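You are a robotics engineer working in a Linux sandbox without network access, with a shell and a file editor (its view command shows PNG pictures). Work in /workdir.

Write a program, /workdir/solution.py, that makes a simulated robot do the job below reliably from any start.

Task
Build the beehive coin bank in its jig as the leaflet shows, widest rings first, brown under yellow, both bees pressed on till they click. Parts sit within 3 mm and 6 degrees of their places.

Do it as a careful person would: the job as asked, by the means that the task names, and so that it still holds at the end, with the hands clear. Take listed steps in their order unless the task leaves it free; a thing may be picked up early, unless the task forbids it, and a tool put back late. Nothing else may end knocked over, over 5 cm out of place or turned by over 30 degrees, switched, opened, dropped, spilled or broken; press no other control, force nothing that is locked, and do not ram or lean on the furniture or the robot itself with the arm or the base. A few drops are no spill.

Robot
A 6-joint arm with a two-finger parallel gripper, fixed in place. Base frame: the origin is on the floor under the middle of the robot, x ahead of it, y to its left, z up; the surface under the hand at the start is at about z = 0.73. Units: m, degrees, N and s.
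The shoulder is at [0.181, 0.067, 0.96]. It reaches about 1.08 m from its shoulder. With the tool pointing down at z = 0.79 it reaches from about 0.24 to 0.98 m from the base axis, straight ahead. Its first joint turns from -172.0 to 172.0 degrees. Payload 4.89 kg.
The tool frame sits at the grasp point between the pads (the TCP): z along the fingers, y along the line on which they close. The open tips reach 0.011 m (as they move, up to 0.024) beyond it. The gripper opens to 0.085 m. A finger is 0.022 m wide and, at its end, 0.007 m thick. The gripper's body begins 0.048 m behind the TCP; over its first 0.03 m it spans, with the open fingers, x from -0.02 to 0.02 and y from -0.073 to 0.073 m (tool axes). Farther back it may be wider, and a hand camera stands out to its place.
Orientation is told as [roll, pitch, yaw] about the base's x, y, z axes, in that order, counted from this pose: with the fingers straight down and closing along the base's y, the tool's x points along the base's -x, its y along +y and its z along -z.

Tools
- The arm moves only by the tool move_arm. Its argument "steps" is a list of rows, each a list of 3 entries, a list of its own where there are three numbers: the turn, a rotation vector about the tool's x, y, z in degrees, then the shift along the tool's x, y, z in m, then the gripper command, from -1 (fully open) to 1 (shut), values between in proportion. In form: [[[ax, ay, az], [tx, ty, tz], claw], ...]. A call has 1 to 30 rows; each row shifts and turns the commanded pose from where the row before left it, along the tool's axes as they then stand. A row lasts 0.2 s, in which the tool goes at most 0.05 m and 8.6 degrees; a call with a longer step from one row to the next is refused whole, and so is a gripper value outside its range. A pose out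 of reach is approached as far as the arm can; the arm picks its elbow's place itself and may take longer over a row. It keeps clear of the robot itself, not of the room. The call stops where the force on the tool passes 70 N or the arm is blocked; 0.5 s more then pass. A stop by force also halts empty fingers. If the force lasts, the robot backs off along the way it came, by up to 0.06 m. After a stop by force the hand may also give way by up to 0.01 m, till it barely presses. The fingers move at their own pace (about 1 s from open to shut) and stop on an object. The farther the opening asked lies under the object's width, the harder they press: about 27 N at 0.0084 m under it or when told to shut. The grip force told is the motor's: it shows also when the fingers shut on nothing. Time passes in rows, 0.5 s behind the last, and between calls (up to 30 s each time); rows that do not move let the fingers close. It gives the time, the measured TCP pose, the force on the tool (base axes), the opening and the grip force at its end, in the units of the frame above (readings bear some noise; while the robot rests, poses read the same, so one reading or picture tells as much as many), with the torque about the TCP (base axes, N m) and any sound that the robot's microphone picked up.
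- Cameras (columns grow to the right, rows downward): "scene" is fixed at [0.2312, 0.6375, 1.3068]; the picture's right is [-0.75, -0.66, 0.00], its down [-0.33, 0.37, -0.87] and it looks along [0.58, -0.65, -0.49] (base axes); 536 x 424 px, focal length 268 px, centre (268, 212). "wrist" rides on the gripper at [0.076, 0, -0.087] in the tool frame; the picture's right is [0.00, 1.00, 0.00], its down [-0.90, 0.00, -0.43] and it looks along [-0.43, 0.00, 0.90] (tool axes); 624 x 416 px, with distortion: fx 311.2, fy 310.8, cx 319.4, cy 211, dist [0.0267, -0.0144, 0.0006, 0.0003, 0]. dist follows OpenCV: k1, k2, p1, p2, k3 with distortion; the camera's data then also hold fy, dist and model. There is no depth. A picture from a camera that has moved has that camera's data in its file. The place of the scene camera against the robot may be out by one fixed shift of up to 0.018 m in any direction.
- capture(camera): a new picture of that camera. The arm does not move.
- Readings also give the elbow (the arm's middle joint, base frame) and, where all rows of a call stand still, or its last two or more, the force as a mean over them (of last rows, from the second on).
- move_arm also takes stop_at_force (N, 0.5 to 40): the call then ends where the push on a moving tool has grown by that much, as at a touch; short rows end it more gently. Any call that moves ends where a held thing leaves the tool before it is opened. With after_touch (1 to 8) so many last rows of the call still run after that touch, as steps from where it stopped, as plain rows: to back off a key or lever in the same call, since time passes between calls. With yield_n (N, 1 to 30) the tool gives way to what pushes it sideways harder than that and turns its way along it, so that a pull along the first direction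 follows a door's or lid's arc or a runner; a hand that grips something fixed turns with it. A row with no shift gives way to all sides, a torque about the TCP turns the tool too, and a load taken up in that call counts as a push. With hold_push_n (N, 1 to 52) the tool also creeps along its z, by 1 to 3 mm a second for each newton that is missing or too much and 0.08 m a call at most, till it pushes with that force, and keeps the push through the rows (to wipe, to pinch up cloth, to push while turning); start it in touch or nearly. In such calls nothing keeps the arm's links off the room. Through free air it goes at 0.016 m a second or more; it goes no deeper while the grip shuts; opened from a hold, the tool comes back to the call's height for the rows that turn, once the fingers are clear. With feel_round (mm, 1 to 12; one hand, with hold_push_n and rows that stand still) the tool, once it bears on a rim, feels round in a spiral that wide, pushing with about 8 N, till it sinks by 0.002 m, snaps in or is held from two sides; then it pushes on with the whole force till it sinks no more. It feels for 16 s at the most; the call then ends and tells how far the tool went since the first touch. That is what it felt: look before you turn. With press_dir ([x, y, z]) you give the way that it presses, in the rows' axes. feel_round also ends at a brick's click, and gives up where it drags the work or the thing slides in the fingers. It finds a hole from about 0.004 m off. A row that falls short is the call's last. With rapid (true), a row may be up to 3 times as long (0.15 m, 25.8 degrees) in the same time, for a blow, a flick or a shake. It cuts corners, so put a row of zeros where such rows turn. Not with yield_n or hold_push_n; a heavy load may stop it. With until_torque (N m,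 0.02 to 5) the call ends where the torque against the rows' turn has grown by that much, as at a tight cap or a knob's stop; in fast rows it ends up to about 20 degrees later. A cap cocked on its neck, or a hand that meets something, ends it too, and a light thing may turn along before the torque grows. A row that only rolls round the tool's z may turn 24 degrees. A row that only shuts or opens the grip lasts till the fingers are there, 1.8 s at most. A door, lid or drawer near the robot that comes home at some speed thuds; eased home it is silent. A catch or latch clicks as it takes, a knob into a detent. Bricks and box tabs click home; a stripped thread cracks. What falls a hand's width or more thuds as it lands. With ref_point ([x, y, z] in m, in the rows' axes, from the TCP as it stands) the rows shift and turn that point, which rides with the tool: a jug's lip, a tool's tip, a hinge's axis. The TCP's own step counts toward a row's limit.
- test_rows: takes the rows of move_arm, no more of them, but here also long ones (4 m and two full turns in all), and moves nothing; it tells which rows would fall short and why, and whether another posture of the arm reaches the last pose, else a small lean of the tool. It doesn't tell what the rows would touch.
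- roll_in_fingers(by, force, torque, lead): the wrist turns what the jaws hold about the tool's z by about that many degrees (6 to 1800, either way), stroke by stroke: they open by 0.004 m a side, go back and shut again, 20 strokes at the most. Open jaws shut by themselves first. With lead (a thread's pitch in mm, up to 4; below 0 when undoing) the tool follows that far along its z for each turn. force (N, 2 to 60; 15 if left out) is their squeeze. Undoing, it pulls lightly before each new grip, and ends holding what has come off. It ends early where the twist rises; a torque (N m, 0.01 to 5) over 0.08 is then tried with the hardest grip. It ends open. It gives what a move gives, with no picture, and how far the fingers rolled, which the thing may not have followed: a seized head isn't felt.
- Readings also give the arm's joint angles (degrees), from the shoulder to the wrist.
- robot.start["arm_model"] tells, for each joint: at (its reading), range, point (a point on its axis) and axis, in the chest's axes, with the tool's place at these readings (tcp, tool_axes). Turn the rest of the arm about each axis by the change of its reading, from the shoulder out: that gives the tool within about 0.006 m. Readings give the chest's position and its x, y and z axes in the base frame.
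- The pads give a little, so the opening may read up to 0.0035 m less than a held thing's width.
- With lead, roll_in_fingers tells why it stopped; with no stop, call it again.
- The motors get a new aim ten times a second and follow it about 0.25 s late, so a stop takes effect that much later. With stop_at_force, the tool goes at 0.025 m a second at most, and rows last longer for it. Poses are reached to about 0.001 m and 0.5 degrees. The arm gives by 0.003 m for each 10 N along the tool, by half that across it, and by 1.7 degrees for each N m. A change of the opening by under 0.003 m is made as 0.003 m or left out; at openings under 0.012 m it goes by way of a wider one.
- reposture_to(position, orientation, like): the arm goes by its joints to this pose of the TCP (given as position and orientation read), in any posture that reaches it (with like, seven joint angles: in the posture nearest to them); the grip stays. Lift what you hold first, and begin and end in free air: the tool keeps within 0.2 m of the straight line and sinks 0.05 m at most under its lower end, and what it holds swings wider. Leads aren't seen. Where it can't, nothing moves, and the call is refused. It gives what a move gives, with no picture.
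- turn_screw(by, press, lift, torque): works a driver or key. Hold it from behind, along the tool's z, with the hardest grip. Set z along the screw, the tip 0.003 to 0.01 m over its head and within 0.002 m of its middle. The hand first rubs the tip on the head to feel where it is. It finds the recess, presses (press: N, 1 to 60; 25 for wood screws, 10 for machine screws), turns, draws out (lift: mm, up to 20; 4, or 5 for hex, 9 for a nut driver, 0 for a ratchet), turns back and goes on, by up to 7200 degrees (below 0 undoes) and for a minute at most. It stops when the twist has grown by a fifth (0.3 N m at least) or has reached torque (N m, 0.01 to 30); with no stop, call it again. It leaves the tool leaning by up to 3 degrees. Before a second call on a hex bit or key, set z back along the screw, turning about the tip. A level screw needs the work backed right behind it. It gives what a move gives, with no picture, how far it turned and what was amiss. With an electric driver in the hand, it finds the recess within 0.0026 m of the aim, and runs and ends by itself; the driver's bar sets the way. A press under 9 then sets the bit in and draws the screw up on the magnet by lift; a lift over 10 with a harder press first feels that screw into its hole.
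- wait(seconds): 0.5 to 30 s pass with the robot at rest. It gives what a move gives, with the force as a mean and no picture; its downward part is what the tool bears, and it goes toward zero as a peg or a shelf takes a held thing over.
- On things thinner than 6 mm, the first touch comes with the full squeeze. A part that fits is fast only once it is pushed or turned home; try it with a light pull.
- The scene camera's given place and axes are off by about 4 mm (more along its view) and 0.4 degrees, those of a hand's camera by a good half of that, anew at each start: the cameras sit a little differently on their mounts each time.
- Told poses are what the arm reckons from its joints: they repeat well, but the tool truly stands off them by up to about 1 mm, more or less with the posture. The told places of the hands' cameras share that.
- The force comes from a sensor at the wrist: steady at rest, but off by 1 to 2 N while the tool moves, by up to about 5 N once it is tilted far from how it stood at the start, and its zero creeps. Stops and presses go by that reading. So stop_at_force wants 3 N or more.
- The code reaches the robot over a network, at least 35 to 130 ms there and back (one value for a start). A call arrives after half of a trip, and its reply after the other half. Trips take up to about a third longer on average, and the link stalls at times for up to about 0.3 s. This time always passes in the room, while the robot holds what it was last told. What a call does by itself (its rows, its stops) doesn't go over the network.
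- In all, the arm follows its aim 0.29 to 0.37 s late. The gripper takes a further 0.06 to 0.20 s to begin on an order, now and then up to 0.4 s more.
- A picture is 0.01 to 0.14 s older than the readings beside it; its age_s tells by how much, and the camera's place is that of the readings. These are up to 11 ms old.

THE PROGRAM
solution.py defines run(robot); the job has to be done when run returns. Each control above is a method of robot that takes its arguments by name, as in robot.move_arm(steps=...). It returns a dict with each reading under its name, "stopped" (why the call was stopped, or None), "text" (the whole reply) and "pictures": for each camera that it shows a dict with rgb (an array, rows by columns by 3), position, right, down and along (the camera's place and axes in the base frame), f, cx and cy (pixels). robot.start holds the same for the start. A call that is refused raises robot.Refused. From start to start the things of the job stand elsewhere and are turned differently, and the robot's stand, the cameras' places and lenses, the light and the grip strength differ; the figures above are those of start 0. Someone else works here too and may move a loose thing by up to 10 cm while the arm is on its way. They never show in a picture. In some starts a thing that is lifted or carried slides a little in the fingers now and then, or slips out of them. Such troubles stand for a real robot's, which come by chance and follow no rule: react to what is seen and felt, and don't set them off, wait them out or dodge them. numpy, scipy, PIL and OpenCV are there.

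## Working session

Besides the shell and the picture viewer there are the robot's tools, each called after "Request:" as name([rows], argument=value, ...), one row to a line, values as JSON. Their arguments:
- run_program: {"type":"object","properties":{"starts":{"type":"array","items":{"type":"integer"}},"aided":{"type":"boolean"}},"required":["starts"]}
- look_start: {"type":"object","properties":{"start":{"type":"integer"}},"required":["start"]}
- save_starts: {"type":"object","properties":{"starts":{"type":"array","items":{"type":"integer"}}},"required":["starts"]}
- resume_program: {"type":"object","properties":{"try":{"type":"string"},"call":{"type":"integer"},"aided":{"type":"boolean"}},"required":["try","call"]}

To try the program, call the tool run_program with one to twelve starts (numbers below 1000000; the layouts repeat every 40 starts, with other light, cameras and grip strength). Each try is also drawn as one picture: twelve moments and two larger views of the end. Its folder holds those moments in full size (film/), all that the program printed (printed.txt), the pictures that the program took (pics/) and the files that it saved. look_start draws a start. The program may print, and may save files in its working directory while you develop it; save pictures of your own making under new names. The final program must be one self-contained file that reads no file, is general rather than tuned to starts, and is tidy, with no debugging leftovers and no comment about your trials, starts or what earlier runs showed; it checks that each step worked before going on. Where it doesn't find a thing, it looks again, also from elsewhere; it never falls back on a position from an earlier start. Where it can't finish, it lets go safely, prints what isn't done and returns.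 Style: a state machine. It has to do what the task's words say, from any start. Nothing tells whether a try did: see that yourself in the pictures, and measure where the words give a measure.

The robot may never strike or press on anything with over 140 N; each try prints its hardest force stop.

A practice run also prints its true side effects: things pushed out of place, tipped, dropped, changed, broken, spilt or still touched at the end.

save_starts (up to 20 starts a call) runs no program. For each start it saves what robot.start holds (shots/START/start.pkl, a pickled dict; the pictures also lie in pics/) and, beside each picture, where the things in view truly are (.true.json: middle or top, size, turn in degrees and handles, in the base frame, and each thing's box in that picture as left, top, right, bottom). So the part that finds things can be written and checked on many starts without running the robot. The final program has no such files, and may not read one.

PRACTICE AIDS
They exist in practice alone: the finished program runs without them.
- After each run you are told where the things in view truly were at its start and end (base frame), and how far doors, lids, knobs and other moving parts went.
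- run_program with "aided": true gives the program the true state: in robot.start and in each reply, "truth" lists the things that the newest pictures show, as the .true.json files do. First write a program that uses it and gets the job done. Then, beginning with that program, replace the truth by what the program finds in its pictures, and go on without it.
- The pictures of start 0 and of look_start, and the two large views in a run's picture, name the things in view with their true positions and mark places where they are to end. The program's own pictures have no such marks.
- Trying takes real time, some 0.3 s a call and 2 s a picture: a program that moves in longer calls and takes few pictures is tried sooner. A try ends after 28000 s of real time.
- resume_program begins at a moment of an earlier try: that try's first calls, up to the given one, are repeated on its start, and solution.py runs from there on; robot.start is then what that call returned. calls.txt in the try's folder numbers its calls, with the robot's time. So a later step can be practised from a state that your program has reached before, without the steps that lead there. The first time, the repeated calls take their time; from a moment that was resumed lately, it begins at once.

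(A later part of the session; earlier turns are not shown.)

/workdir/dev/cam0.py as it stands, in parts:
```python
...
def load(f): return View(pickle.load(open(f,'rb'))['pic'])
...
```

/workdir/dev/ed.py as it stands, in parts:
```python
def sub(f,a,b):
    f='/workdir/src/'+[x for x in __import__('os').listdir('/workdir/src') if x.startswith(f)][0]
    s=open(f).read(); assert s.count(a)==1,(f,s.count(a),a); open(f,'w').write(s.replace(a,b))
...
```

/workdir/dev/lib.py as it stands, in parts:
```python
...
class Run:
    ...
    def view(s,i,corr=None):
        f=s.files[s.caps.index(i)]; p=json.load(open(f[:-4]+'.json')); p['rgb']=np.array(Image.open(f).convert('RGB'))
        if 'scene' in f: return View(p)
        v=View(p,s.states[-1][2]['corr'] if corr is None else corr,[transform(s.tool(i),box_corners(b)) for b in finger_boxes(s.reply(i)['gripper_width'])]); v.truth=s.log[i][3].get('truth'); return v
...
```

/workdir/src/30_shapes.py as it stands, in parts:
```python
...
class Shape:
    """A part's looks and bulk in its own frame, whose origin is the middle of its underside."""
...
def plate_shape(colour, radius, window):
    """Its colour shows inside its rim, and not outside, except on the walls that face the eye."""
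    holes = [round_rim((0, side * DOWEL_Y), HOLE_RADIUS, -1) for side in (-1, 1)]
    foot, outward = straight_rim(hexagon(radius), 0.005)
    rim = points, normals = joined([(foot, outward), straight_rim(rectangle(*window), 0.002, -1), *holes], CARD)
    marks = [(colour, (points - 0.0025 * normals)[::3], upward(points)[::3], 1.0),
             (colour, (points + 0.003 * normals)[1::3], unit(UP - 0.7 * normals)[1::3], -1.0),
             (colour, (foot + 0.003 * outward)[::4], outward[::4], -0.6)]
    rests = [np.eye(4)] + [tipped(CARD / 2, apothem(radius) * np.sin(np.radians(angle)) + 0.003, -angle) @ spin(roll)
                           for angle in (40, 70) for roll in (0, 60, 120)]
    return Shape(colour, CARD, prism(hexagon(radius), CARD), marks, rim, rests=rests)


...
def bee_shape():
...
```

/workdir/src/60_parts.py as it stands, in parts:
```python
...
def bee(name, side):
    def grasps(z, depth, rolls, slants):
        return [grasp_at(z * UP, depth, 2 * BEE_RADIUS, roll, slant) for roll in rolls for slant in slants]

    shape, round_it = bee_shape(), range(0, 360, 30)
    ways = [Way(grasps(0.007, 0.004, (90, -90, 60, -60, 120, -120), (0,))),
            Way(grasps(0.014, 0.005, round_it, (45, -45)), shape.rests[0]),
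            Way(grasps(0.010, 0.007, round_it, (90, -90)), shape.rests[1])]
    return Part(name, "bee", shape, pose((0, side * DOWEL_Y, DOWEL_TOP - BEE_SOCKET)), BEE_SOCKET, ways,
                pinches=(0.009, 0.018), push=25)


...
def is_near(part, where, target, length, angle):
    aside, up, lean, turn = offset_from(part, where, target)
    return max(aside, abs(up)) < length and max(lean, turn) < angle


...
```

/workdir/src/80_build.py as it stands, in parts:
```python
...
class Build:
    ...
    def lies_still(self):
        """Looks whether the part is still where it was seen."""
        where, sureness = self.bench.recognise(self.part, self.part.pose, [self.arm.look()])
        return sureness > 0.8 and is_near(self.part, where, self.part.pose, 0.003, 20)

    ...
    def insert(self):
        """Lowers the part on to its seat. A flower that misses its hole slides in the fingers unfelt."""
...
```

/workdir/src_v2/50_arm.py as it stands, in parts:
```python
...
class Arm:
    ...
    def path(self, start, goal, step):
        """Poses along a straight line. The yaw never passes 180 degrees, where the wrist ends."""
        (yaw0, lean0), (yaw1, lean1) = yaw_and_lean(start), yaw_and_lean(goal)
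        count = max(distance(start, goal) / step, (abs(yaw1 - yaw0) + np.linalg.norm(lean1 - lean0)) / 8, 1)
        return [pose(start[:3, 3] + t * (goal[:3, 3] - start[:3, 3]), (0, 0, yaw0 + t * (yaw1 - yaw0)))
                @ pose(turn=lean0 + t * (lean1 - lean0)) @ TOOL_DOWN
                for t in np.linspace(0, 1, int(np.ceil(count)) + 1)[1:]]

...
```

```bash
cd /workdir && for f in dev/hook.py dev/drop.py dev/x2.py dev/state.py dev/lib.py dev/resume.py dev/tr.sh dev/make.py dev/ed.py; do echo "=== $f"; cat $f; done; ls runs
```

```text
=== dev/hook.py


# ---- dev hook
import pickle, time as _time, traceback
np.set_printoptions(precision=1, suppress=True, linewidth=170)
class Spy:
    def __init__(s, robot):
        s._r=robot; s.start=robot.start; s.Refused=robot.Refused; s.log=[]; s.tag=''; s.truth={}; s.build=None; s.before=None
    def __getattr__(s, name):
        f=getattr(s._r,name)
        def call(**kw):
            r=(s.before and s.before(s,name,kw)) or f(**kw)
            s.log.append((name,s.tag,kw,{k:v for k,v in r.items() if k!='pictures'}))
            if r.get('truth'): s.truth=r['truth']
            return r
        return call
TN={'roof':'slotted hive roof','right bee':'bee cap','left bee':'bee cap','pink flower':'pink card flower','blue flower':'blue card flower'}
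def vs_truth(spy,part,where):
    L=[t for t in spy.truth or [] if t['name']==TN.get(part.name,part.name)]
    if not L or where is None: return ''
    c=transform(where,part.shape.middle); t=min(L,key=lambda t:np.linalg.norm(c-t['centre']))
    return f"err {(c-t['centre'])*1000} yaw {wrap(heading(where)-t['yaw']-90,part.symmetry):.1f} tilt {tilt(where):.1f}/{t['tilt']}"
INJECT=None; STATE=None; AFTER=None
def run(robot):
    if 'position' not in robot.start: robot.start={**robot.wait(seconds=0.5),'arm_model':robot.start['arm_model']}
    spy=Spy(robot); b=Build(spy); spy.build=b; spy.before=INJECT
    out=open('trace.txt','w'); state=b.find_plinth; seq=[]; states=[]
    if STATE:
        st=pickle.loads(STATE[1]); b.bench.site,b.arm.correction,b.bench.stands,b.arm.claw=st['site'],st['corr'],st['stands'],STATE[2]
        for p,(w,f) in zip(b.bench.parts,st['parts']):
            p.pose,p.fitted,p.clicked=w,f,f
            if p.name==st['part']: b.part=p
        state=getattr(b,STATE[0])
    try:
        while state:
            name=state.__name__; spy.tag=name+':'+(b.part.name if b.part else ''); t0=_time.process_time(); n0=len(spy.log)
            states.append((name,len(spy.log),pickle.dumps(dict(site=b.bench.site,corr=b.arm.correction,stands=b.bench.stands,held=b.held,part=b.part and b.part.name,parts=[(p.pose,p.fitted) for p in b.bench.parts]))))
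            state=state(); r=b.arm.reply; info=''
            if name in('calibrate','feel_height'): info=f"site {b.bench.site[:3,3]*1000} {heading(b.bench.site):.2f} mount {b.arm.correction[:3,3]*1000} {turn_between(np.eye(4),b.arm.correction)*10}"
            elif name=='survey': info=' '.join('-' if p.pose is None else '+' for p in b.bench.parts)
            elif name in('find','search') and b.part: info=vs_truth(spy,b.part,b.part.pose)
            elif b.held is not None: info=f"held {b.held[:3,3]*1000} "+(vs_truth(spy,b.part,b.arm.pose@b.held) if name=='align' else '')
            print(f"{len(spy.log):4d} {r['clock']:6.1f} cpu{_time.process_time()-t0:4.1f} {spy.tag:32s} w{r['gripper_width']*1000:.1f} f{r['finger_force']} {info}",[x[3].get('heard') for x in spy.log[n0:] if x[3].get('heard')] or '',file=out,flush=True)
            seq.append(name)
            if AFTER: state=AFTER(spy,b,name,state)
            if name=='next_part':
                if seq[1:]!=['grasp','carry','align','insert','verify','next_part'] and 'survey' not in seq: print(spy.tag[10:],' '.join(x[:3] for x in seq))
                seq=[]
        print('last:',' '.join(x[:3] for x in seq),b.trouble,[p.name for p in b.bench.parts if not p.fitted][:1])
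    except Exception: print(traceback.format_exc()[-900:])
    pickle.dump(spy.log,open('log.pkl','wb')); pickle.dump(states,open('states.pkl','wb'))
=== dev/drop.py

# ---- injected drops
RNG=None; DROPS={}; SEED=0; WHEN=('carry',); LATE=0
def INJECT(spy,name,kw):
    global RNG
    b=spy.build; st,_,pn=spy.tag.partition(':')
    if RNG is None: RNG=np.random.default_rng(SEED+int(b.arm.reply['joint angles'][0]*10)%1000+int(b.arm.reply['clock']*10))
    if name!='move_arm' or b.held is None or st not in WHEN or DROPS.get(pn,0)<=0 or b.way.rest is not None: return None
    rows=kw['steps']
    if st=='carry' and 'stop_at_force' in kw: return None
    DROPS[pn]-=1
    k=int(RNG.integers(min(max(3,int(LATE*len(rows))),len(rows)-1),len(rows))); claw=rows[0][2]; op=float(max(1-(b.grip.width+0.012)/0.0425,-1))
    r=spy._r.move_arm(steps=(rows[:k]+[[a,t,op] for a,t,_ in rows[k:k+2]]+[[[0,0,0],[0,0,0],op]]*2)[:30])
    r=dict(spy._r.move_arm(steps=[[[0,0,0],[0,0,0],claw]])); r['stopped']='row 1: the held thing left the tool'
    b.part.tries=0; spy.dropped=True
    return r
=== dev/x2.py

DROPS={'right bee':2,'left bee':2,'pink flower':1,'blue flower':1}; SEED=1
=== dev/state.py

STATE=('find',b'\x80\x04\x95<\n\x00\x00\x00\x00\x00\x00}\x94(\x8c\x04site\x94\x8c\x16numpy._core.multiarray\x94\x8c\x0c_reconstruct\x94\x93\x94\x8c\x05numpy\x94\x8c\x07ndarray\x94\x93\x94K\x00\x85\x94C\x01b\x94\x87\x94R\x94(K\x01K\x04K\x04\x86\x94h\x05\x8c\x05dtype\x94\x93\x94\x8c\x02f8\x94\x89\x88\x87\x94R\x94(K\x03\x8c\x01<\x94NNNJ\xff\xff\xff\xffJ\xff\xff\xff\xffK\x00t\x94b\x89C\x80\x13\xed\xad\xd7\xef\xff\xef?\xb9\xceJ^\x1a\x14p\xbf\x00\x00\x00\x00\x00\x00\x00\x00\x9b2\xed\x1f\x97\xb2\xe7?\xb6\xceJ^\x1a\x14p?\x0f\xed\xad\xd7\xef\xff\xef?\x00\x00\x00\x00\x00\x00\x00\x00\x8d\xd7~\xedh"\xaa?\x00\x00\x00\x00\x00\x00\x00\x00\x00\x00\x00\x00\x00\x00\x00\x00\xfd\xff\xff\xff\xff\xff\xef?e\n\xb41f\xfc\xe7?\x00\x00\x00\x00\x00\x00\x00\x00\x00\x00\x00\x00\x00\x00\x00\x00\x00\x00\x00\x00\x00\x00\x00\x00\x00\x00\x00\x00\x00\x00\xf0?\x94t\x94b\x8c\x04corr\x94h\x04h\x07K\x00\x85\x94h\t\x87\x94R\x94(K\x01K\x04K\x04\x86\x94h\x11\x89C\x80`;\xbcZ\xba\xff\xef?\xff\x7f-\xcd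;li?\x97\xbd)\x87\xc8\xdd~?\xa3\x03"\x02?X3\xbfG\xfa\xd7\xe1\xbfHi\xbf\xe1\xbb\xb8\xac\xf0\xff\xef?v\xda\x84\x94\xfdzb\xbf9H[\x01x\xadU?\xb5O\xbe\n\x11\xe5~\xbf\xe4\xf8[z\x0eJb?C\x02\xf1\x1d\xbf\xff\xef?H\xce\x87\xbbA\xa0Z?\x00\x00\x00\x00\x00\x00\x00\x00\x00\x00\x00\x00\x00\x00\x00\x00\x00\x00\x00\x00\x00\x00\x00\x00\x00\x00\x00\x00\x00\x00\xf0?\x94t\x94b\x8c\x06stands\x94]\x94(h\x04h\x07K\x00\x85\x94h\t\x87\x94R\x94(K\x01K\x04K\x04\x86\x94h\x11\x89C\x80\x08\x7f\xcd\xa3\xf8\xff\xef?\xdab%\x83"\xb4e\xbf\x00\x00\x00\x00\x00\x00\x00\x00\x96.f\xcc\x90a\xeb?\xd8b%\x83"\xb4e?\t\x7f\xcd\xa3\xf8\xff\xef?\x00\x00\x00\x00\x00\x00\x00\x00@"\r\x9eJ[y?\x00\x00\x00\x00\x00\x00\x00\x00\x00\x00\x00\x00\x00\x00\x00\x00\xfe\xff\xff\xff\xff\xff\xef?e\n\xb41f\xfc\xe7?\x00\x00\x00\x00\x00\x00\x00\x00\x00\x00\x00\x00\x00\x00\x00\x00\x00\x00\x00\x00\x00\x00\x00\x00\x00\x00\x00\x00\x00\x00\xf0?\x94t\x94bh\x04h\x07K\x00\x85\x94h\t\x87\x94R\x94(K\x01K\x04K\x04\x86\x94h\x11\x89C\x80b+|\xf2\xff\xff\xef?\xed\xcd\xcb\\\x00i-?\x00\x00\x00\x00\x00\x00\x00\x00O\xd4\xdd\x8d\xff^\xeb?\x99\xcd\xcb\\\x00i-\xbfb+|\xf2\xff\xff\xef?\x00\x00\x00\x00\x00\x00\x00\x00)@s\x05I\xa1\xb8?\x00\x00\x00\x00\x00\x00\x00\x00\x00\x00\x00\x00\x00\x00\x00\x00\xff\xff\xff\xff\xff\xff\xef?e\n\xb41f\xfc\xe7?\x00\x00\x00\x00\x00\x00\x00\x00\x00\x00\x00\x00\x00\x00\x00\x00\x00\x00\x00\x00\x00\x00\x00\x00\x00\x00\x00\x00\x00\x00\xf0?\x94t\x94be\x8c\x04held\x94N\x8c\x04part\x94\x8c\tright bee\x94\x8c\x05parts\x94]\x94(h\x04h\x07K\x00\x85\x94h\t\x87\x94R\x94(K\x01K\x04K\x04\x86\x94h\x11\x89C\x80\x13\xed\xad\xd7\xef\xff\xef?\xb9\xceJ^\x1a\x14p\xbf\x00\x00\x00\x00\x00\x00\x00\x00\x9b2\xed\x1f\x97\xb2\xe7?\xb6\xceJ^\x1a\x14p?\x0f\xed\xad\xd7\xef\xff\xef?\x00\x00\x00\x00\x00\x00\x00\x00\x8d\xd7~\xedh"\xaa?\x00\x00\x00\x00\x00\x00\x00\x00\x00\x00\x00\x00\x00\x00\x00\x00\xfd\xff\xff\xff\xff\xff\xef?_\x89\x1e\xee\xda\x8f\xe8?\x00\x00\x00\x00\x00\x00\x00\x00\x00\x00\x00\x00\x00\x00\x00\x00\x00\x00\x00\x00\x00\x00\x00\x00\x00\x00\x00\x00\x00\x00\xf0?\x94t\x94b\x88\x86\x94h\x04h\x07K\x00\x85\x94h\t\x87\x94R\x94(K\x01K\x04K\x04\x86\x94h\x11\x89C\x80\x13\xed\xad\xd7\xef\xff\xef?\xb9\xceJ^\x1a\x14p\xbf\x00\x00\x00\x00\x00\x00\x00\x00\x9b2\xed\x1f\x97\xb2\xe7?\xb6\xceJ^\x1a\x14p?\x0f\xed\xad\xd7\xef\xff\xef?\x00\x00\x00\x00\x00\x00\x00\x00\x8d\xd7~\xedh"\xaa?\x00\x00\x00\x00\x00\x00\x00\x00\x00\x00\x00\x00\x00\x00\x00\x00\xfd\xff\xff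\xff\xff\xff\xef?[3\x10\xc1(\xf2\xe8?\x00\x00\x00\x00\x00\x00\x00\x00\x00\x00\x00\x00\x00\x00\x00\x00\x00\x00\x00\x00\x00\x00\x00\x00\x00\x00\x00\x00\x00\x00\xf0?\x94t\x94b\x88\x86\x94h\x04h\x07K\x00\x85\x94h\t\x87\x94R\x94(K\x01K\x04K\x04\x86\x94h\x11\x89C\x80\x13\xed\xad\xd7\xef\xff\xef?\xb9\xceJ^\x1a\x14p\xbf\x00\x00\x00\x00\x00\x00\x00\x00\x9b2\xed\x1f\x97\xb2\xe7?\xb6\xceJ^\x1a\x14p?\x0f\xed\xad\xd7\xef\xff\xef?\x00\x00\x00\x00\x00\x00\x00\x00\x8d\xd7~\xedh"\xaa?\x00\x00\x00\x00\x00\x00\x00\x00\x00\x00\x00\x00\x00\x00\x00\x00\xfd\xff\xff\xff\xff\xff\xef?V\xdd\x01\x94vT\xe9?\x00\x00\x00\x00\x00\x00\x00\x00\x00\x00\x00\x00\x00\x00\x00\x00\x00\x00\x00\x00\x00\x00\x00\x00\x00\x00\x00\x00\x00\x00\xf0?\x94t\x94b\x88\x86\x94h\x04h\x07K\x00\x85\x94h\t\x87\x94R\x94(K\x01K\x04K\x04\x86\x94h\x11\x89C\x80\x13\xed\xad\xd7\xef\xff\xef?\xb9\xceJ^\x1a\x14p\xbf\x00\x00\x00\x00\x00\x00\x00\x00\x9b2\xed\x1f\x97\xb2\xe7?\xb6\xceJ^\x1a\x14p?\x0f\xed\xad\xd7\xef\xff\xef?\x00\x00\x00\x00\x00\x00\x00\x00\x8d\xd7~\xedh"\xaa?\x00\x00\x00\x00\x00\x00\x00\x00\x00\x00\x00\x00\x00\x00\x00\x00\xfd\xff\xff\xff\xff\xff\xef?R\x87\xf3f\xc4\xb6\xe9?\x00\x00\x00\x00\x00\x00\x00\x00\x00\x00\x00\x00\x00\x00\x00\x00\x00\x00\x00\x00\x00\x00\x00\x00\x00\x00\x00\x00\x00\x00\xf0?\x94t\x94b\x88\x86\x94h\x04h\x07K\x00\x85\x94h\t\x87\x94R\x94(K\x01K\x04K\x04\x86\x94h\x11\x89C\x80\x13\xed\xad\xd7\xef\xff\xef?\xb9\xceJ^\x1a\x14p\xbf\x00\x00\x00\x00\x00\x00\x00\x00\x9b2\xed\x1f\x97\xb2\xe7?\xb6\xceJ^\x1a\x14p?\x0f\xed\xad\xd7\xef\xff\xef?\x00\x00\x00\x00\x00\x00\x00\x00\x8d\xd7~\xedh"\xaa?\x00\x00\x00\x00\x00\x00\x00\x00\x00\x00\x00\x00\x00\x00\x00\x00\xfd\xff\xff\xff\xff\xff\xef?N1\xe59\x12\x19\xea?\x00\x00\x00\x00\x00\x00\x00\x00\x00\x00\x00\x00\x00\x00\x00\x00\x00\x00\x00\x00\x00\x00\x00\x00\x00\x00\x00\x00\x00\x00\xf0?\x94t\x94b\x88\x86\x94h\x04h\x07K\x00\x85\x94h\t\x87\x94R\x94(K\x01K\x04K\x04\x86\x94h\x11\x89C\x80\x13\xed\xad\xd7\xef\xff\xef?\xb9\xceJ^\x1a\x14p\xbf\x00\x00\x00\x00\x00\x00\x00\x00\x9b2\xed\x1f\x97\xb2\xe7?\xb6\xceJ^\x1a\x14p?\x0f\xed\xad\xd7\xef\xff\xef?\x00\x00\x00\x00\x00\x00\x00\x00\x8d\xd7~\xedh"\xaa?\x00\x00\x00\x00\x00\x00\x00\x00\x00\x00\x00\x00\x00\x00\x00\x00\xfd\xff\xff\xff\xff\xff\xef?J\xdb\xd6\x0c`{\xea?\x00\x00\x00\x00\x00\x00\x00\x00\x00\x00\x00\x00\x00\x00\x00\x00\x00\x00\x00\x00\x00\x00\x00\x00\x00\x00\x00\x00\x00\x00\xf0?\x94t\x94b\x88\x86\x94h\x04h\x07K\x00\x85\x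94h\t\x87\x94R\x94(K\x01K\x04K\x04\x86\x94h\x11\x89C\x80\x13\xed\xad\xd7\xef\xff\xef?\xb9\xceJ^\x1a\x14p\xbf\x00\x00\x00\x00\x00\x00\x00\x00\x9b2\xed\x1f\x97\xb2\xe7?\xb6\xceJ^\x1a\x14p?\x0f\xed\xad\xd7\xef\xff\xef?\x00\x00\x00\x00\x00\x00\x00\x00\x8d\xd7~\xedh"\xaa?\x00\x00\x00\x00\x00\x00\x00\x00\x00\x00\x00\x00\x00\x00\x00\x00\xfd\xff\xff\xff\xff\xff\xef?F\x85\xc8\xdf\xad\xdd\xea?\x00\x00\x00\x00\x00\x00\x00\x00\x00\x00\x00\x00\x00\x00\x00\x00\x00\x00\x00\x00\x00\x00\x00\x00\x00\x00\x00\x00\x00\x00\xf0?\x94t\x94b\x88\x86\x94h\x04h\x07K\x00\x85\x94h\t\x87\x94R\x94(K\x01K\x04K\x04\x86\x94h\x11\x89C\x80\x13\xed\xad\xd7\xef\xff\xef?\xb9\xceJ^\x1a\x14p\xbf\x00\x00\x00\x00\x00\x00\x00\x00\x9b2\xed\x1f\x97\xb2\xe7?\xb6\xceJ^\x1a\x14p?\x0f\xed\xad\xd7\xef\xff\xef?\x00\x00\x00\x00\x00\x00\x00\x00\x8d\xd7~\xedh"\xaa?\x00\x00\x00\x00\x00\x00\x00\x00\x00\x00\x00\x00\x00\x00\x00\x00\xfd\xff\xff\xff\xff\xff\xef?B/\xba\xb2\xfb?\xeb?\x00\x00\x00\x00\x00\x00\x00\x00\x00\x00\x00\x00\x00\x00\x00\x00\x00\x00\x00\x00\x00\x00\x00\x00\x00\x00\x00\x00\x00\x00\xf0?\x94t\x94b\x88\x86\x94h\x04h\x07K\x00\x85\x94h\t\x87\x94R\x94(K\x01K\x04K\x04\x86\x94h\x11\x89C\x80\x13\xed\xad\xd7\xef\xff\xef?\xb9\xceJ^\x1a\x14p\xbf\x00\x00\x00\x00\x00\x00\x00\x00\x9b2\xed\x1f\x97\xb2\xe7?\xb6\xceJ^\x1a\x14p?\x0f\xed\xad\xd7\xef\xff\xef?\x00\x00\x00\x00\x00\x00\x00\x00\x8d\xd7~\xedh"\xaa?\x00\x00\x00\x00\x00\x00\x00\x00\x00\x00\x00\x00\x00\x00\x00\x00\xfd\xff\xff\xff\xff\xff\xef?>\xd9\xab\x85I\xa2\xeb?\x00\x00\x00\x00\x00\x00\x00\x00\x00\x00\x00\x00\x00\x00\x00\x00\x00\x00\x00\x00\x00\x00\x00\x00\x00\x00\x00\x00\x00\x00\xf0?\x94t\x94b\x88\x86\x94h\x04h\x07K\x00\x85\x94h\t\x87\x94R\x94(K\x01K\x04K\x04\x86\x94h\x11\x89C\x80\x9dC\x8b\xc5C\xfe\xef?h}p\x1c[\x13\x95\xbf\x00\x00\x00\x00\x00\x00\x00\x00\t\xa3\xbd\xb2g\xe8\xe3?h}p\x1c[\x13\x95?\x9dC\x8b\xc5C\xfe\xef?\x00\x00\x00\x00\x00\x00\x00\x00\x0c\xf6\xb1\xd1\xae\x7f\xa0\xbf\x00\x00\x00\x00\x00\x00\x00\x00\x00\x00\x00\x00\x00\x00\x00\x00\x00\x00\x00\x00\x00\x00\xf0?e\n\xb41f\xfc\xe7?\x00\x00\x00\x00\x00\x00\x00\x00\x00\x00\x00\x00\x00\x00\x00\x00\x00\x00\x00\x00\x00\x00\x00\x00\x00\x00\x00\x00\x00\x00\xf0?\x94t\x94b\x89\x86\x94h\x04h\x07K\x00\x85\x94h\t\x87\x94R\x94(K\x01K\x04K\x04\x86\x94h\x11\x89C\x80\x86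,\xe1\x0e\xf9\xfe\xef?b\x9a\xe0\x8e\x087\x90\xbf\x00\x00\x00\x00\x00\x00\x00\x00\xcc\xd1\n\xa8\xa2\xe6\xe3?b\x9a\xe0\x8e\x087\x90?\x86,\xe1\x0e\xf9\xfe\xef?\x00\x00\x00\x00\x00\x00\x00\x00\x15\x0b\x95z\xd8\xfe\xc0?\x00\x00\x00\x00\x00\x00\x00\x00\x00\x00\x00\x00\x00\x00\x00\x00\x00\x00\x00\x00\x00\x00\xf0?e\n\xb41f\xfc\xe7?\x00\x00\x00\x00\x00\x00\x00\x00\x00\x00\x00\x00\x00\x00\x00\x00\x00\x00\x00\x00\x00\x00\x00\x00\x00\x00\x00\x00\x00\x00\xf0?\x94t\x94b\x89\x86\x94h!\x89\x86\x94h\'\x89\x86\x94eu.',-0.6331610046967644)
=== dev/lib.py
import glob,pickle,json,sys,time
import numpy as np
np.set_printoptions(precision=2,suppress=True,linewidth=170)
from PIL import Image
for f in sorted(glob.glob('/workdir/src/*.py')): exec(compile(open(f).read(),f,'exec'))
_st=pickle.load(open('/workdir/shots/0/start.pkl','rb'))
def _tool(r): return placed(np.block([[Rotation.from_euler('xyz',r['orientation'],degrees=True).as_matrix(),np.zeros((3,1))],[np.zeros((1,3)),np.ones((1,1))]])@TOOL_DOWN,r['position'])
NOM=inverse(_tool(_st))@camera_pose(_st['pictures']['wrist'])
M14=pose([-0.00064,-0.00284,0.00158],[0.09,-0.03,0.08])
def fing(p,w): return [transform(camera_pose(p)@inverse(NOM),box_corners(b)) for b in finger_boxes(w)]
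def loadv(f,corr=np.eye(4)):
    d=pickle.load(open(f,'rb')); p=d['pic']
    v=View(p,corr,fing(p,d['width'])); v.truth=d.get('truth'); return v
def loadpic(png,corr=np.eye(4),width=0.028):
    p=json.load(open(png[:-4]+'.json')); p['rgb']=np.array(Image.open(png).convert('RGB'))
    if 'wrist' in png: return View(p,corr,fing(p,width))
    return View(p)
def sheet(ims,cols,out='/tmp/a.png',sc=1):
    h=max(i.shape[0] for i in ims); w=max(i.shape[1] for i in ims); rows=-(-len(ims)//cols)
    W=np.zeros((rows*h,cols*w,3),np.uint8)
    for k,i in enumerate(ims): W[k//cols*h:k//cols*h+i.shape[0],k%cols*w:k%cols*w+i.shape[1]]=np.clip(i,0,255)
    Image.fromarray(W).resize((int(cols*w*sc),int(rows*h*sc)),Image.LANCZOS).save(out)
PAL={'green':(0,200,0),'yellow':(255,255,0),'amber':(120,120,0),'brown':(170,90,60),'orange':(255,120,0),'pink':(255,120,220),'blue':(40,80,255),'black':(70,0,110),'pale':(150,150,150)}
def classes(v):
    out=np.zeros_like(v.image)
    for n in ['pale','black','amber','green','brown','yellow','orange','pink','blue']:
        m=v.colour(n)[...,None]; out=out*(1-m)+m*np.array(PAL[n])
    return out
def outline_mask(v,im):
    im=im.copy(); e=cv2.morphologyEx(v.clear,cv2.MORPH_GRADIENT,np.ones((2,2)))>0; im[e]=(255,0,0); return im
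SH={}
for i,n in enumerate(['widest','wide','narrow','narrowest']):
    for c in ('brown','yellow'): SH[f'{n} {c} ring']=plate_shape(c,RING_RADII[i],(apothem(RING_RADII[i])-RING_WALL,WINDOW_HALF_WIDTH))
SH['slotted hive roof']=plate_shape('orange',ROOF_RADIUS,SLOT_HALF); SH['hive plinth']=plinth_shape(); SH['bee cap']=bee_shape()
for c in ('pink','blue'): SH[c+' card flower']=flower_shape(c)
def tpose(t):
    sh=SH[t['name']]; c=np.array(t['centre'])
    if t['name']=='hive plinth': c=np.r_[c[:2],0.75]
    else: c=c-sh.middle
    return pose(c,(0,0,t['yaw']+90))
def perr(a,b): return np.r_[(a[:3,3]-b[:3,3])*1000,wrap(heading(a)-heading(b),180),tilt(a)]
def draw(v,items,gain=1.2):
    im=np.clip(v.image*gain,0,255).astype(np.uint8); im=cv2.resize(im,None,fx=2,fy=2,interpolation=cv2.INTER_CUBIC)
    for sh,P in items:
        if sh.rim is not None:
            for q in v.project(transform(P,sh.rim[0])): cv2.circle(im,tuple(np.round(q*2+0.5).astype(int).tolist()),1,(255,0,255),-1)
        if sh.balls:
            e=transform(inverse(P),v.eye)[None]
            for col,pts,nr,w in sh.marks:
                ex=exposure(sh,e,pts,nr,False)[0]
                for q in v.project(transform(P,pts))[ex>0.4]: cv2.circle(im,tuple(np.round(q*2+0.5).astype(int).tolist()),1,{'amber':(255,0,0),'black':(0,255,255),'pale':(0,0,255)}.get(col,(0,255,0)) if w>0 else (255,255,255),-1)
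    return im
class Run:
    def __init__(s,d):
        s.d=d; s.log=pickle.load(open(d+'/log.pkl','rb')); s.states=[(n,i,pickle.loads(b)) for n,i,b in pickle.load(open(d+'/states.pkl','rb'))]
        s.caps=[i for i,e in enumerate(s.log) if e[0]=='capture']
        s.files=sorted(glob.glob(d+'/pics/*.png')); s.files=[f for f in s.files if not f.split('/')[-1].startswith('000_')]
        s.files=s.files[len(s.files)-len(s.caps):]
        assert len(s.files)==len(s.caps),(len(s.files),len(s.caps))
    def state(s,i): return [x for x in s.states if x[1]<=i][-1][2]
    def find(s,pat): return [i for i in s.caps if pat in s.log[i][1]]
    def reply(s,i): return [e[3] for e in s.log[:i+1] if 'position' in e[3]][-1]
    def tool(s,i): return _tool(s.reply(i))
    def view(s,i,corr=None):
        f=s.files[s.caps.index(i)]; p=json.load(open(f[:-4]+'.json')); p['rgb']=np.array(Image.open(f).convert('RGB'))
        if 'scene' in f: return View(p)
        v=View(p,s.states[-1][2]['corr'] if corr is None else corr,[transform(s.tool(i),box_corners(b)) for b in finger_boxes(s.reply(i)['gripper_width'])]); v.truth=s.log[i][3].get('truth'); return v
    def bench(s,i):
        st=s.state(i); b=Bench(); b.site=st['site'] if st['site'] is not None and (i>s.states[2][1] or s.states[0][0]!='find_plinth') else s.states[3][2]['site']; b.stands=st['stands']
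        for p,(w,f) in zip(b.parts,st['parts']): p.pose,p.fitted=w,f
        return b
def crop(v,items,pos,half=0.04,size=300,gain=1.3):
    q=v.project(np.array(pos)); r=max(int(half*v.pixels_per_metre(np.array(pos))),8); k=size/(2*r)
    im=cv2.resize(cv2.getRectSubPix(np.clip(v.image*gain,0,255).astype(np.float32),(2*r,2*r),tuple(map(float,q))),(size,size),interpolation=cv2.INTER_CUBIC)
    im=np.clip(im,0,255).astype(np.uint8)
    for sh,P in items:
        e=transform(inverse(P),v.eye)[None]
        groups=[(transform(P,sh.rim[0]),(255,0,255))] if not sh.balls else [(transform(P,pts)[exposure(sh,e,pts,nr,j>=len(sh.marks))[0]>0.4],({'amber':(255,0,0),'black':(0,255,255),'pale':(0,0,255)}.get(col,(255,255,0)) if w>0 else (255,255,255))) for j,(col,pts,nr,w) in enumerate(sh.marks+sh.halo)]
        for pts,c in groups:
            for p in v.project(pts): cv2.circle(im,tuple(np.round((p-q)*k+size/2-0.5).astype(int).tolist()),1,c,-1)
    return im
class FakeRobot:
    def __init__(s,R,i): s.start={**_st,**R.reply(i)}
def build_at(R,i):
    B=Build(FakeRobot(R,i)); B.bench=R.bench(i); n=R.state(i)['part']; B.part=[p for p in B.bench.parts if p.name==n][0]; return B
def rooms(B):
    ob=np.vstack([B.bench.obstacles(but=B.part),B.bench.leaflet()])
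    for k,w in enumerate(B.part.ways):
        for g in w.grasps:
            t=B.grasp_pose(g); r=[B.room(backed(t,b),g.opening,ob)*1000 for b in (0,0.03,0.06)]
            if min(r)>-500: print(k,t[:3,3]*1000,f'yaw {yaw_and_lean(t)[0]:.0f} lean {lean_of(t):.0f} up {distance(t,B.part.pose@g.tool)*1000:.1f}',np.array(r))
=== dev/resume.py
import pickle,sys
d,(sn,pn)=sys.argv[1],sys.argv[2].split(':'); k=int(sys.argv[3]) if len(sys.argv)>3 else 0
S=[(n,i,b) for n,i,b in pickle.load(open(d+'/states.pkl','rb')) if n==sn and (pickle.loads(b)['part'] or '').startswith(pn)]
n,i,b=S[k]; L=pickle.load(open(d+'/log.pkl','rb'))
claw=[e[2]['steps'][-1][2] for e in L[:i] if e[0]=='move_arm'][-1]
open('/workdir/dev/state.py','w').write(f"\nSTATE=({n!r},{b!r},{claw})\n")
j=max(k for k in range(i) if L[k][0]=='move_arm'); C=[l.split() for l in open(d+'/calls.txt')]
c=min((c for c in C if c[3]=='move_arm'),key=lambda c:abs(float(c[1])-L[j][3]['clock'])); print('call',int(c[0])+i-1-j)
=== dev/tr.sh
#!/bin/bash
# short trace: tr.sh DIR [from] [count]
tail -n +${2:-1} $1/trace.txt | head -${3:-70} | sed 's/cpu *[0-9.]* //; s/  */ /g; s/ ring//; s/ flower//; s/\[ /[/g' | cut -c1-125
=== dev/make.py
import glob,sys
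s=''.join(open(f).read() for f in sorted(glob.glob('/workdir/src/*.py')))
for h in sys.argv[1:]: s+=open('/workdir/dev/'+h+'.py').read()
compile(s,'s','exec'); open('/workdir/solution.py','w').write(s); print(len(s.split('\n')),'lines')
=== dev/ed.py
def sub(f,a,b):
    f='/workdir/src/'+[x for x in __import__('os').listdir('/workdir/src') if x.startswith(f)][0]
    s=open(f).read(); assert s.count(a)==1,(f,s.count(a),a); open(f,'w').write(s.replace(a,b))
def between(f,a,b,new):
    """replaces from the start of a up to (not including) b"""
    f='/workdir/src/'+[x for x in __import__('os').listdir('/workdir/src') if x.startswith(f)][0]
    s=open(f).read(); assert s.count(a)==1,(f,s.count(a),a); i=s.index(a); j=s.index(b,i+1) if b else len(s)
    open(f,'w').write(s[:i]+new+s[j:])
002_start1
004_start14
005_start14
006_start14
007_start14
008_start0
008_start11
008_start13
008_start2
008_start4
008_start7
009_start14
009_start4
010_start0
010_start1
010_start3
010_start4
010_start5
010_start6
010_start8
010_start9
011_start3
012_start3
013_start10
013_start12
013_start15
013_start16
013_start17
013_start18
013_start19
013_start20
013_start21
013_start22
013_start23
013_start24
014_start22
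015_start22
016_start22
017_start12
017_start21
017_start22
017_start23
018_start22
019_start22
020_start25
020_start26
020_start27
020_start28
020_start29
020_start30
020_start31
020_start32
020_start33
020_start34
021_start26
021_start35
021_start36
021_start37
022_start26
023_start36
024_start22
```

```bash
cd /workdir && bash dev/tr.sh runs/024_start22 1 110; python3 - <<'E'
import sys; sys.path.insert(0,'dev')
from lib import *
R=Run('runs/024_start22')
v=R.view(R.caps[3]); print([t for t in v.truth if 'bee' in t['name'] or 'leaf' in t['name']])
E
```

```text
 3 286.7 find:right bee w33.9 f0.0 err [0.9 0.7 -0.4] yaw 0.6 tilt 0.0/0 
 7 293.0 grasp:right bee w18.2 f41.3 held [0.1 0. 27.1] 
 8 296.4 carry:right bee w9.3 f0.0 held [0.1 0. 27.1] 
 12 301.3 recover:right bee w28.5 f0.0 
 19 315.3 search:right bee w85.1 f0.0 err [-0. -0.6 -0.4] yaw -0.1 tilt 0.0/0 
 22 324.0 find:right bee w33.6 f0.1 err [0.5 0.6 -0.4] yaw 0.4 tilt 0.0/0 
 26 330.1 grasp:right bee w18.2 f36.1 held [-0.7 0. 26.8] 
 27 334.1 carry:right bee w9.6 f0.0 held [-0.7 0. 26.8] 
 31 339.0 recover:right bee w28.5 f0.1 
 33 340.1 verify:right bee w28.5 f0.1 
 40 354.4 search:right bee w85.1 f0.1 err [0.5 0.3 -0.4] yaw -1.2 tilt 90.0/90 
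 43 391.6 find:right bee w34.6 f0.1 err [1.8 1.4 -0.4] yaw -5.3 tilt 90.0/90 
 47 402.8 grasp:right bee w18.2 f36.6 held [9.5 0. 16.9] 
 49 410.5 carry:right bee w18.2 f36.9 held [9.5 0. 16.9] 
 54 417.2 lay_down:right bee w27.5 f0.1 
 57 425.1 find:right bee w34.6 f0.1 err [2. 2.3 -0.9] yaw 5.1 tilt 90.1/90 
 61 436.7 grasp:right bee w34.6 f0.2 
 64 438.9 find:right bee w34.6 f0.0 err [1.5 3. -0.9] yaw 9.0 tilt 90.1/90 
 68 451.0 grasp:right bee w34.6 f0.0 
 72 460.6 find:right bee w34.6 f0.0 err [1.4 0.3 -0.9] yaw -1.2 tilt 90.1/90 
 76 466.5 grasp:right bee w18.2 f37.2 held [7.2 0. 31.8] 
 77 471.9 carry:right bee w18.2 f36.8 held [7.2 0. 31.8] 
 82 478.5 lay_down:right bee w27.5 f0.1 
 85 486.6 find:right bee w33.6 f0.0 err [0.1 0.2 -0.2] yaw -0.8 tilt 0.1/0 
 85 486.6 grasp:right bee w33.6 f0.0 
 88 491.9 find:right bee w33.6 f0.1 err [0.8 -0.1 -0.2] yaw 0.3 tilt 0.1/0 
 92 497.7 grasp:right bee w19.5 f40.1 held [-0.1 0. 27.1] 
 93 502.1 carry:right bee w19.5 f39.7 held [-0.1 0. 27.1] 
 94 502.1 align:right bee w19.5 f39.7 held [-0.1 -0. 27.4] err [0.6 -1. -1. ] yaw 1.2 tilt 0.2/0 
 99 509.6 insert:right bee w27.5 f0.1 ['snap']
 100 509.6 verify:right bee w27.5 f0.1 
 100 509.6 next_part:right bee w27.5 f0.1 
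 103 517.4 find:left bee w33.6 f0.2 err [0.4 1.6 -0.4] yaw 0.9 tilt 0.0/0 
 107 523.3 grasp:left bee w18.2 f35.6 held [-0.2 0. 26.6] 
 108 527.1 carry:left bee w9.6 f0.0 held [-0.2 0. 26.6] 
 112 532.0 recover:left bee w28.5 f0.1 
 119 546.0 search:left bee w85.1 f0.1 err [-0.5 -0.3 -0.4] yaw -1.4 tilt 0.0/0 
 122 583.3 find:left bee w34.6 f0.1 err [-4.6 1. -4.4] yaw 17.6 tilt 90.0/0 
 125 593.4 find:left bee w34.6 f0.1 err [3.1 0.2 -0.4] yaw -6.6 tilt 0.0/0 
 128 598.8 find:left bee w34.6 f0.0 err [1.2 1. -0.4] yaw -0.4 tilt 0.0/0 
 132 604.8 grasp:left bee w18.2 f36.9 held [0.5 0. 26.7] 
 133 608.6 carry:left bee w9.6 f0.0 held [0.5 0. 26.7] 
 137 613.3 recover:left bee w28.5 f0.1 
 144 627.3 search:left bee w85.1 f0.0 err [0.3 1. -0.4] yaw -1.5 tilt 0.0/0 
 147 661.0 find:left bee w33.6 f0.1 err [0.6 -0.8 -0.4] yaw -0.2 tilt 0.0/0 
 151 667.3 grasp:left bee w18.2 f34.8 held [-0.3 0. 27.2] 
 152 670.3 carry:left bee w18.2 f35.6 held [-0.3 0. 27.2] 
 153 670.3 align:left bee w18.2 f35.6 held [-0.3 -0. 28.3] err [0.2 -0.4 -1.8] yaw 0.1 tilt 0.3/0 
 158 678.1 insert:left bee w27.5 f0.1 ['snap']
 160 679.2 verify:left bee w27.5 f0.0 
 160 679.2 next_part:left bee w27.5 f0.0 
 163 687.5 find:pink w42.9 f0.0 err [0.6 0.5 -0.4] yaw 0.2 tilt 0.0/0 
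 167 693.4 grasp:pink w26.2 f1.6 held [-0.1 0. 58.9] 
 169 699.4 carry:pink w25.9 f0.0 held [-0.1 0. 58.9] 
 173 703.1 recover:pink w37.1 f0.0 
 180 717.1 search:pink w85.1 f0.1 err [1.3 1.4 -2.4] yaw 6.7 tilt 75.0/75 
 180 717.1 find:pink w85.1 f0.1 err [1.3 1.4 -2.4] yaw 6.7 tilt 75.0/75 
 187 753.9 search:pink w85.1 f0.0 err [1.5 1.2 -2.4] yaw 5.9 tilt 75.0/75 
 187 753.9 find:pink w85.1 f0.0 err [1.5 1.2 -2.4] yaw 5.9 tilt 75.0/75 
 194 787.6 search:pink w85.1 f0.1 err [0.9 1.3 -2.4] yaw 5.2 tilt 75.0/75 
 194 787.6 find:pink w85.1 f0.1 err [0.9 1.3 -2.4] yaw 5.2 tilt 75.0/75 
 201 826.1 search:pink w85.1 f0.0 err [1. 1.1 -2.4] yaw 6.1 tilt 75.0/75 
 201 826.1 find:pink w85.1 f0.0 err [1. 1.1 -2.4] yaw 6.1 tilt 75.0/75 
 208 862.5 search:pink w85.1 f0.0 err [1.3 1.4 -2.4] yaw 5.6 tilt 75.0/75 
 208 862.5 find:pink w85.1 f0.0 err [1.3 1.4 -2.4] yaw 5.6 tilt 75.0/75 
 215 894.9 search:pink w85.1 f0.0 err [1.2 1.1 -2.4] yaw 5.9 tilt 75.0/75 
 215 894.9 find:pink w85.1 f0.0 err [1.2 1.1 -2.4] yaw 5.9 tilt 75.0/75 
 222 930.6 search:pink w85.1 f0.0 err [0.9 1.2 -2.4] yaw 5.9 tilt 75.0/75 
 222 930.6 find:pink w85.1 f0.0 err [0.9 1.2 -2.4] yaw 5.9 tilt 75.0/75 
 229 965.2 search:pink w85.1 f0.2 err [0.9 1.2 -2.4] yaw 5.5 tilt 75.0/75 
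 229 965.2 find:pink w85.1 f0.2 err [0.9 1.2 -2.4] yaw 5.5 tilt 75.0/75 
 236 1002.3 search:pink w85.1 f0.1 err [1.2 1.2 -2.4] yaw 5.2 tilt 75.0/75 
 236 1002.3 find:pink w85.1 f0.1 err [1.2 1.2 -2.4] yaw 5.2 tilt 75.0/75 
 243 1036.3 search:pink w85.1 f0.0 err [1. 1.3 -2.4] yaw 5.2 tilt 75.0/75 
 243 1036.3 find:pink w85.1 f0.0 err [1. 1.3 -2.4] yaw 5.2 tilt 75.0/75 
 250 1071.8 search:pink w85.1 f0.0 err [1. 1.2 -2.4] yaw 5.3 tilt 75.0/75 
 250 1071.8 find:pink w85.1 f0.0 err [1. 1.2 -2.4] yaw 5.3 tilt 75.0/75 
 257 1108.0 search:pink w85.1 f0.1 err [1.1 1.3 -2.4] yaw 5.0 tilt 75.0/75 
 257 1108.0 find:pink w85.1 f0.1 err [1.1 1.3 -2.4] yaw 5.0 tilt 75.0/75 
 264 1145.7 search:pink w85.1 f0.1 err [1.3 1.3 -2.4] yaw 5.9 tilt 75.0/75 
 264 1145.7 find:pink w85.1 f0.1 err [1.3 1.3 -2.4] yaw 5.9 tilt 75.0/75 
 271 1182.8 search:pink w85.1 f0.0 err [1.2 1.4 -2.4] yaw 5.2 tilt 75.0/75 
 271 1182.8 find:pink w85.1 f0.0 err [1.2 1.4 -2.4] yaw 5.2 tilt 75.0/75 
 278 1221.6 search:pink w85.1 f0.0 err [1.2 1.3 -2.4] yaw 5.5 tilt 75.0/75 
 278 1221.6 find:pink w85.1 f0.0 err [1.2 1.3 -2.4] yaw 5.5 tilt 75.0/75 
 285 1255.1 search:pink w85.1 f0.0 err [1. 1.3 -2.4] yaw 5.3 tilt 75.0/75 
 285 1255.1 find:pink w85.1 f0.0 err [1. 1.3 -2.4] yaw 5.3 tilt 75.0/75 
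 292 1290.2 search:pink w85.1 f0.1 err [1.2 1.1 -2.4] yaw 5.1 tilt 75.0/75 
 292 1290.2 find:pink w85.1 f0.1 err [1.2 1.1 -2.4] yaw 5.1 tilt 75.0/75 
 299 1325.3 search:pink w85.1 f0.1 err [1.2 1. -2.4] yaw 6.0 tilt 75.0/75 
 299 1325.3 find:pink w85.1 f0.1 err [1.2 1. -2.4] yaw 6.0 tilt 75.0/75 
 306 1362.5 search:pink w85.1 f0.0 err [1.1 1.3 -2.4] yaw 6.0 tilt 75.0/75 
 306 1362.5 find:pink w85.1 f0.0 err [1.1 1.3 -2.4] yaw 6.0 tilt 75.0/75 
 313 1396.0 search:pink w85.1 f0.0 err [1.3 1.2 -2.4] yaw 5.5 tilt 75.0/75 
 313 1396.0 find:pink w85.1 f0.0 err [1.3 1.2 -2.4] yaw 5.5 tilt 75.0/75 
 320 1429.2 search:pink w85.1 f0.0 err [1.3 1.4 -2.4] yaw 5.3 tilt 75.0/75 
 320 1429.2 find:pink w85.1 f0.0 err [1.3 1.4 -2.4] yaw 5.3 tilt 75.0/75 
 321 1451.8 finish:pink w85.1 f0.1 
[{'name': 'bee cap', 'centre': [0.622, 0.132, 0.763], 'size': [0.018, 0.018, 0.026], 'yaw': -90.0, 'tilt': 0, 'foot_top_z': [0.75, 0.776]}, {'name': 'bee cap', 'centre': [0.623, -0.031, 0.763], 'size': [0.018, 0.018, 0.026], 'yaw': -90.0, 'tilt': 0, 'foot_top_z': [0.75, 0.776]}, {'name': 'beehive board', 'centre': [0.74, 0.05, 0.747], 'size': [0.7, 0.32, 0.034], 'yaw': -90.0, 'tilt': 0, 'foot_top_z': [0.73, 0.764]}, {'name': 'beehive leaflet', 'centre': [1.023, 0.07, 0.863], 'size': [0.42, 0.193, 0.265], 'yaw': -90.0, 'tilt': 0, 'foot_top_z': [0.73, 0.995]}]
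```

```bash
cd /workdir && grep -l "left the tool" runs/0{08,10,13,17,20}*/calls.txt | head -30; python3 - <<'E'
import pickle,glob
for d in sorted(glob.glob('runs/0[12]*')):
    try: L=pickle.load(open(d+'/log.pkl','rb'))
    except Exception as e: continue
    if d[5:8] in ('018','019','021','022','023','024','014','015','016'): continue
    ev=[(e[1],e[3]['clock']) for e in L if len(e)==4 and 'left the tool' in (e[3].get('stopped') or '') ]
    print(d[5:],len(L),ev[:4])
E
```

```text
010_start0 161 [('carry:narrowest yellow ring', 238.0)]
010_start1 150 []
010_start3 202 []
010_start4 150 []
010_start5 223 [('grasp:pink flower', 311.4), ('grasp:pink flower', 312.4)]
010_start6 202 []
010_start8 202 []
010_start9 202 []
013_start10 204 []
013_start12 280 [('grasp:pink flower', 298.9), ('grasp:pink flower', 328.9)]
013_start15 204 []
013_start16 215 []
013_start17 290 []
013_start18 208 [('grasp:blue flower', 340.3)]
013_start19 204 []
013_start20 204 []
013_start21 277 [('insert:pink flower', 333.3)]
013_start22 206 [('grasp:pink flower', 312.9), ('grasp:blue flower', 336.4)]
013_start23 24 []
013_start24 24 []
017_start12 233 []
017_start21 243 []
017_start22 233 []
017_start23 236 []
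020_start25 247 [('carry:wide brown ring', 128.2)]
020_start26 197 []
020_start27 233 []
020_start28 236 [('grasp:blue flower', 375.8)]
020_start29 233 []
020_start30 249 [('carry:narrowest yellow ring', 253.3), ('grasp:blue flower', 392.8)]
020_start31 232 []
020_start32 243 []
020_start33 236 []
020_start34 197 []
```

```bash
cd /workdir && python3 - <<'E'
import sys; sys.path.insert(0,'dev')
from ed import *
sub('60','shape, round_it = bee_shape(), range(0, 360, 30)','shape, round_it = bee_shape(), range(0, 360, 45)')
sub('60','(90, -90, 60, -60, 120, -120), (0,))','(90, -90, 45, -45, 135, -135), (0,))')
sub('30','for roll in (0, 60, 120)]\n    return Shape("amber"','for roll in (0, 45, 90, 135)]\n    return Shape("amber"')
sub('80','is_near(self.part, where, self.part.pose, 0.003, 20)','is_near(self.part, where, self.part.pose, 0.005, 20)')
import glob,json,numpy as np
rows=[]
for f in sorted(glob.glob('shots/*/pics/*scene*.true.json')+glob.glob('shots/*/*scene*.true.json')):
    T=json.load(open(f)); T=T if isinstance(T,list) else T.get('things',T)
    try:
        P=[t for t in T if t['name']=='hive plinth'][0]; L=[t for t in T if 'leaflet' in t['name']][0]
    except Exception as e: continue
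    k='centre' if 'centre' in P else 'middle'
    rows.append([*(np.array(L[k])-P[k])[:2],*L['size'],L['yaw']])
rows=np.array(rows); print(len(rows)); print(rows.min(0),rows.max(0)); print(np.c_[rows[:,0]-rows[:,3]/2,rows[:,1],rows[:,5]].round(3)[:40].tolist())
E
python3 dev/make.py hook
```

```text
0
1447 linesTraceback (most recent call last):
  File "<stdin>", line 16, in <module>
    return umr_minimum(a, axis, None, out, keepdims, initial, where)
ValueError: zero-size array to reduction operation minimum which has no identity
```

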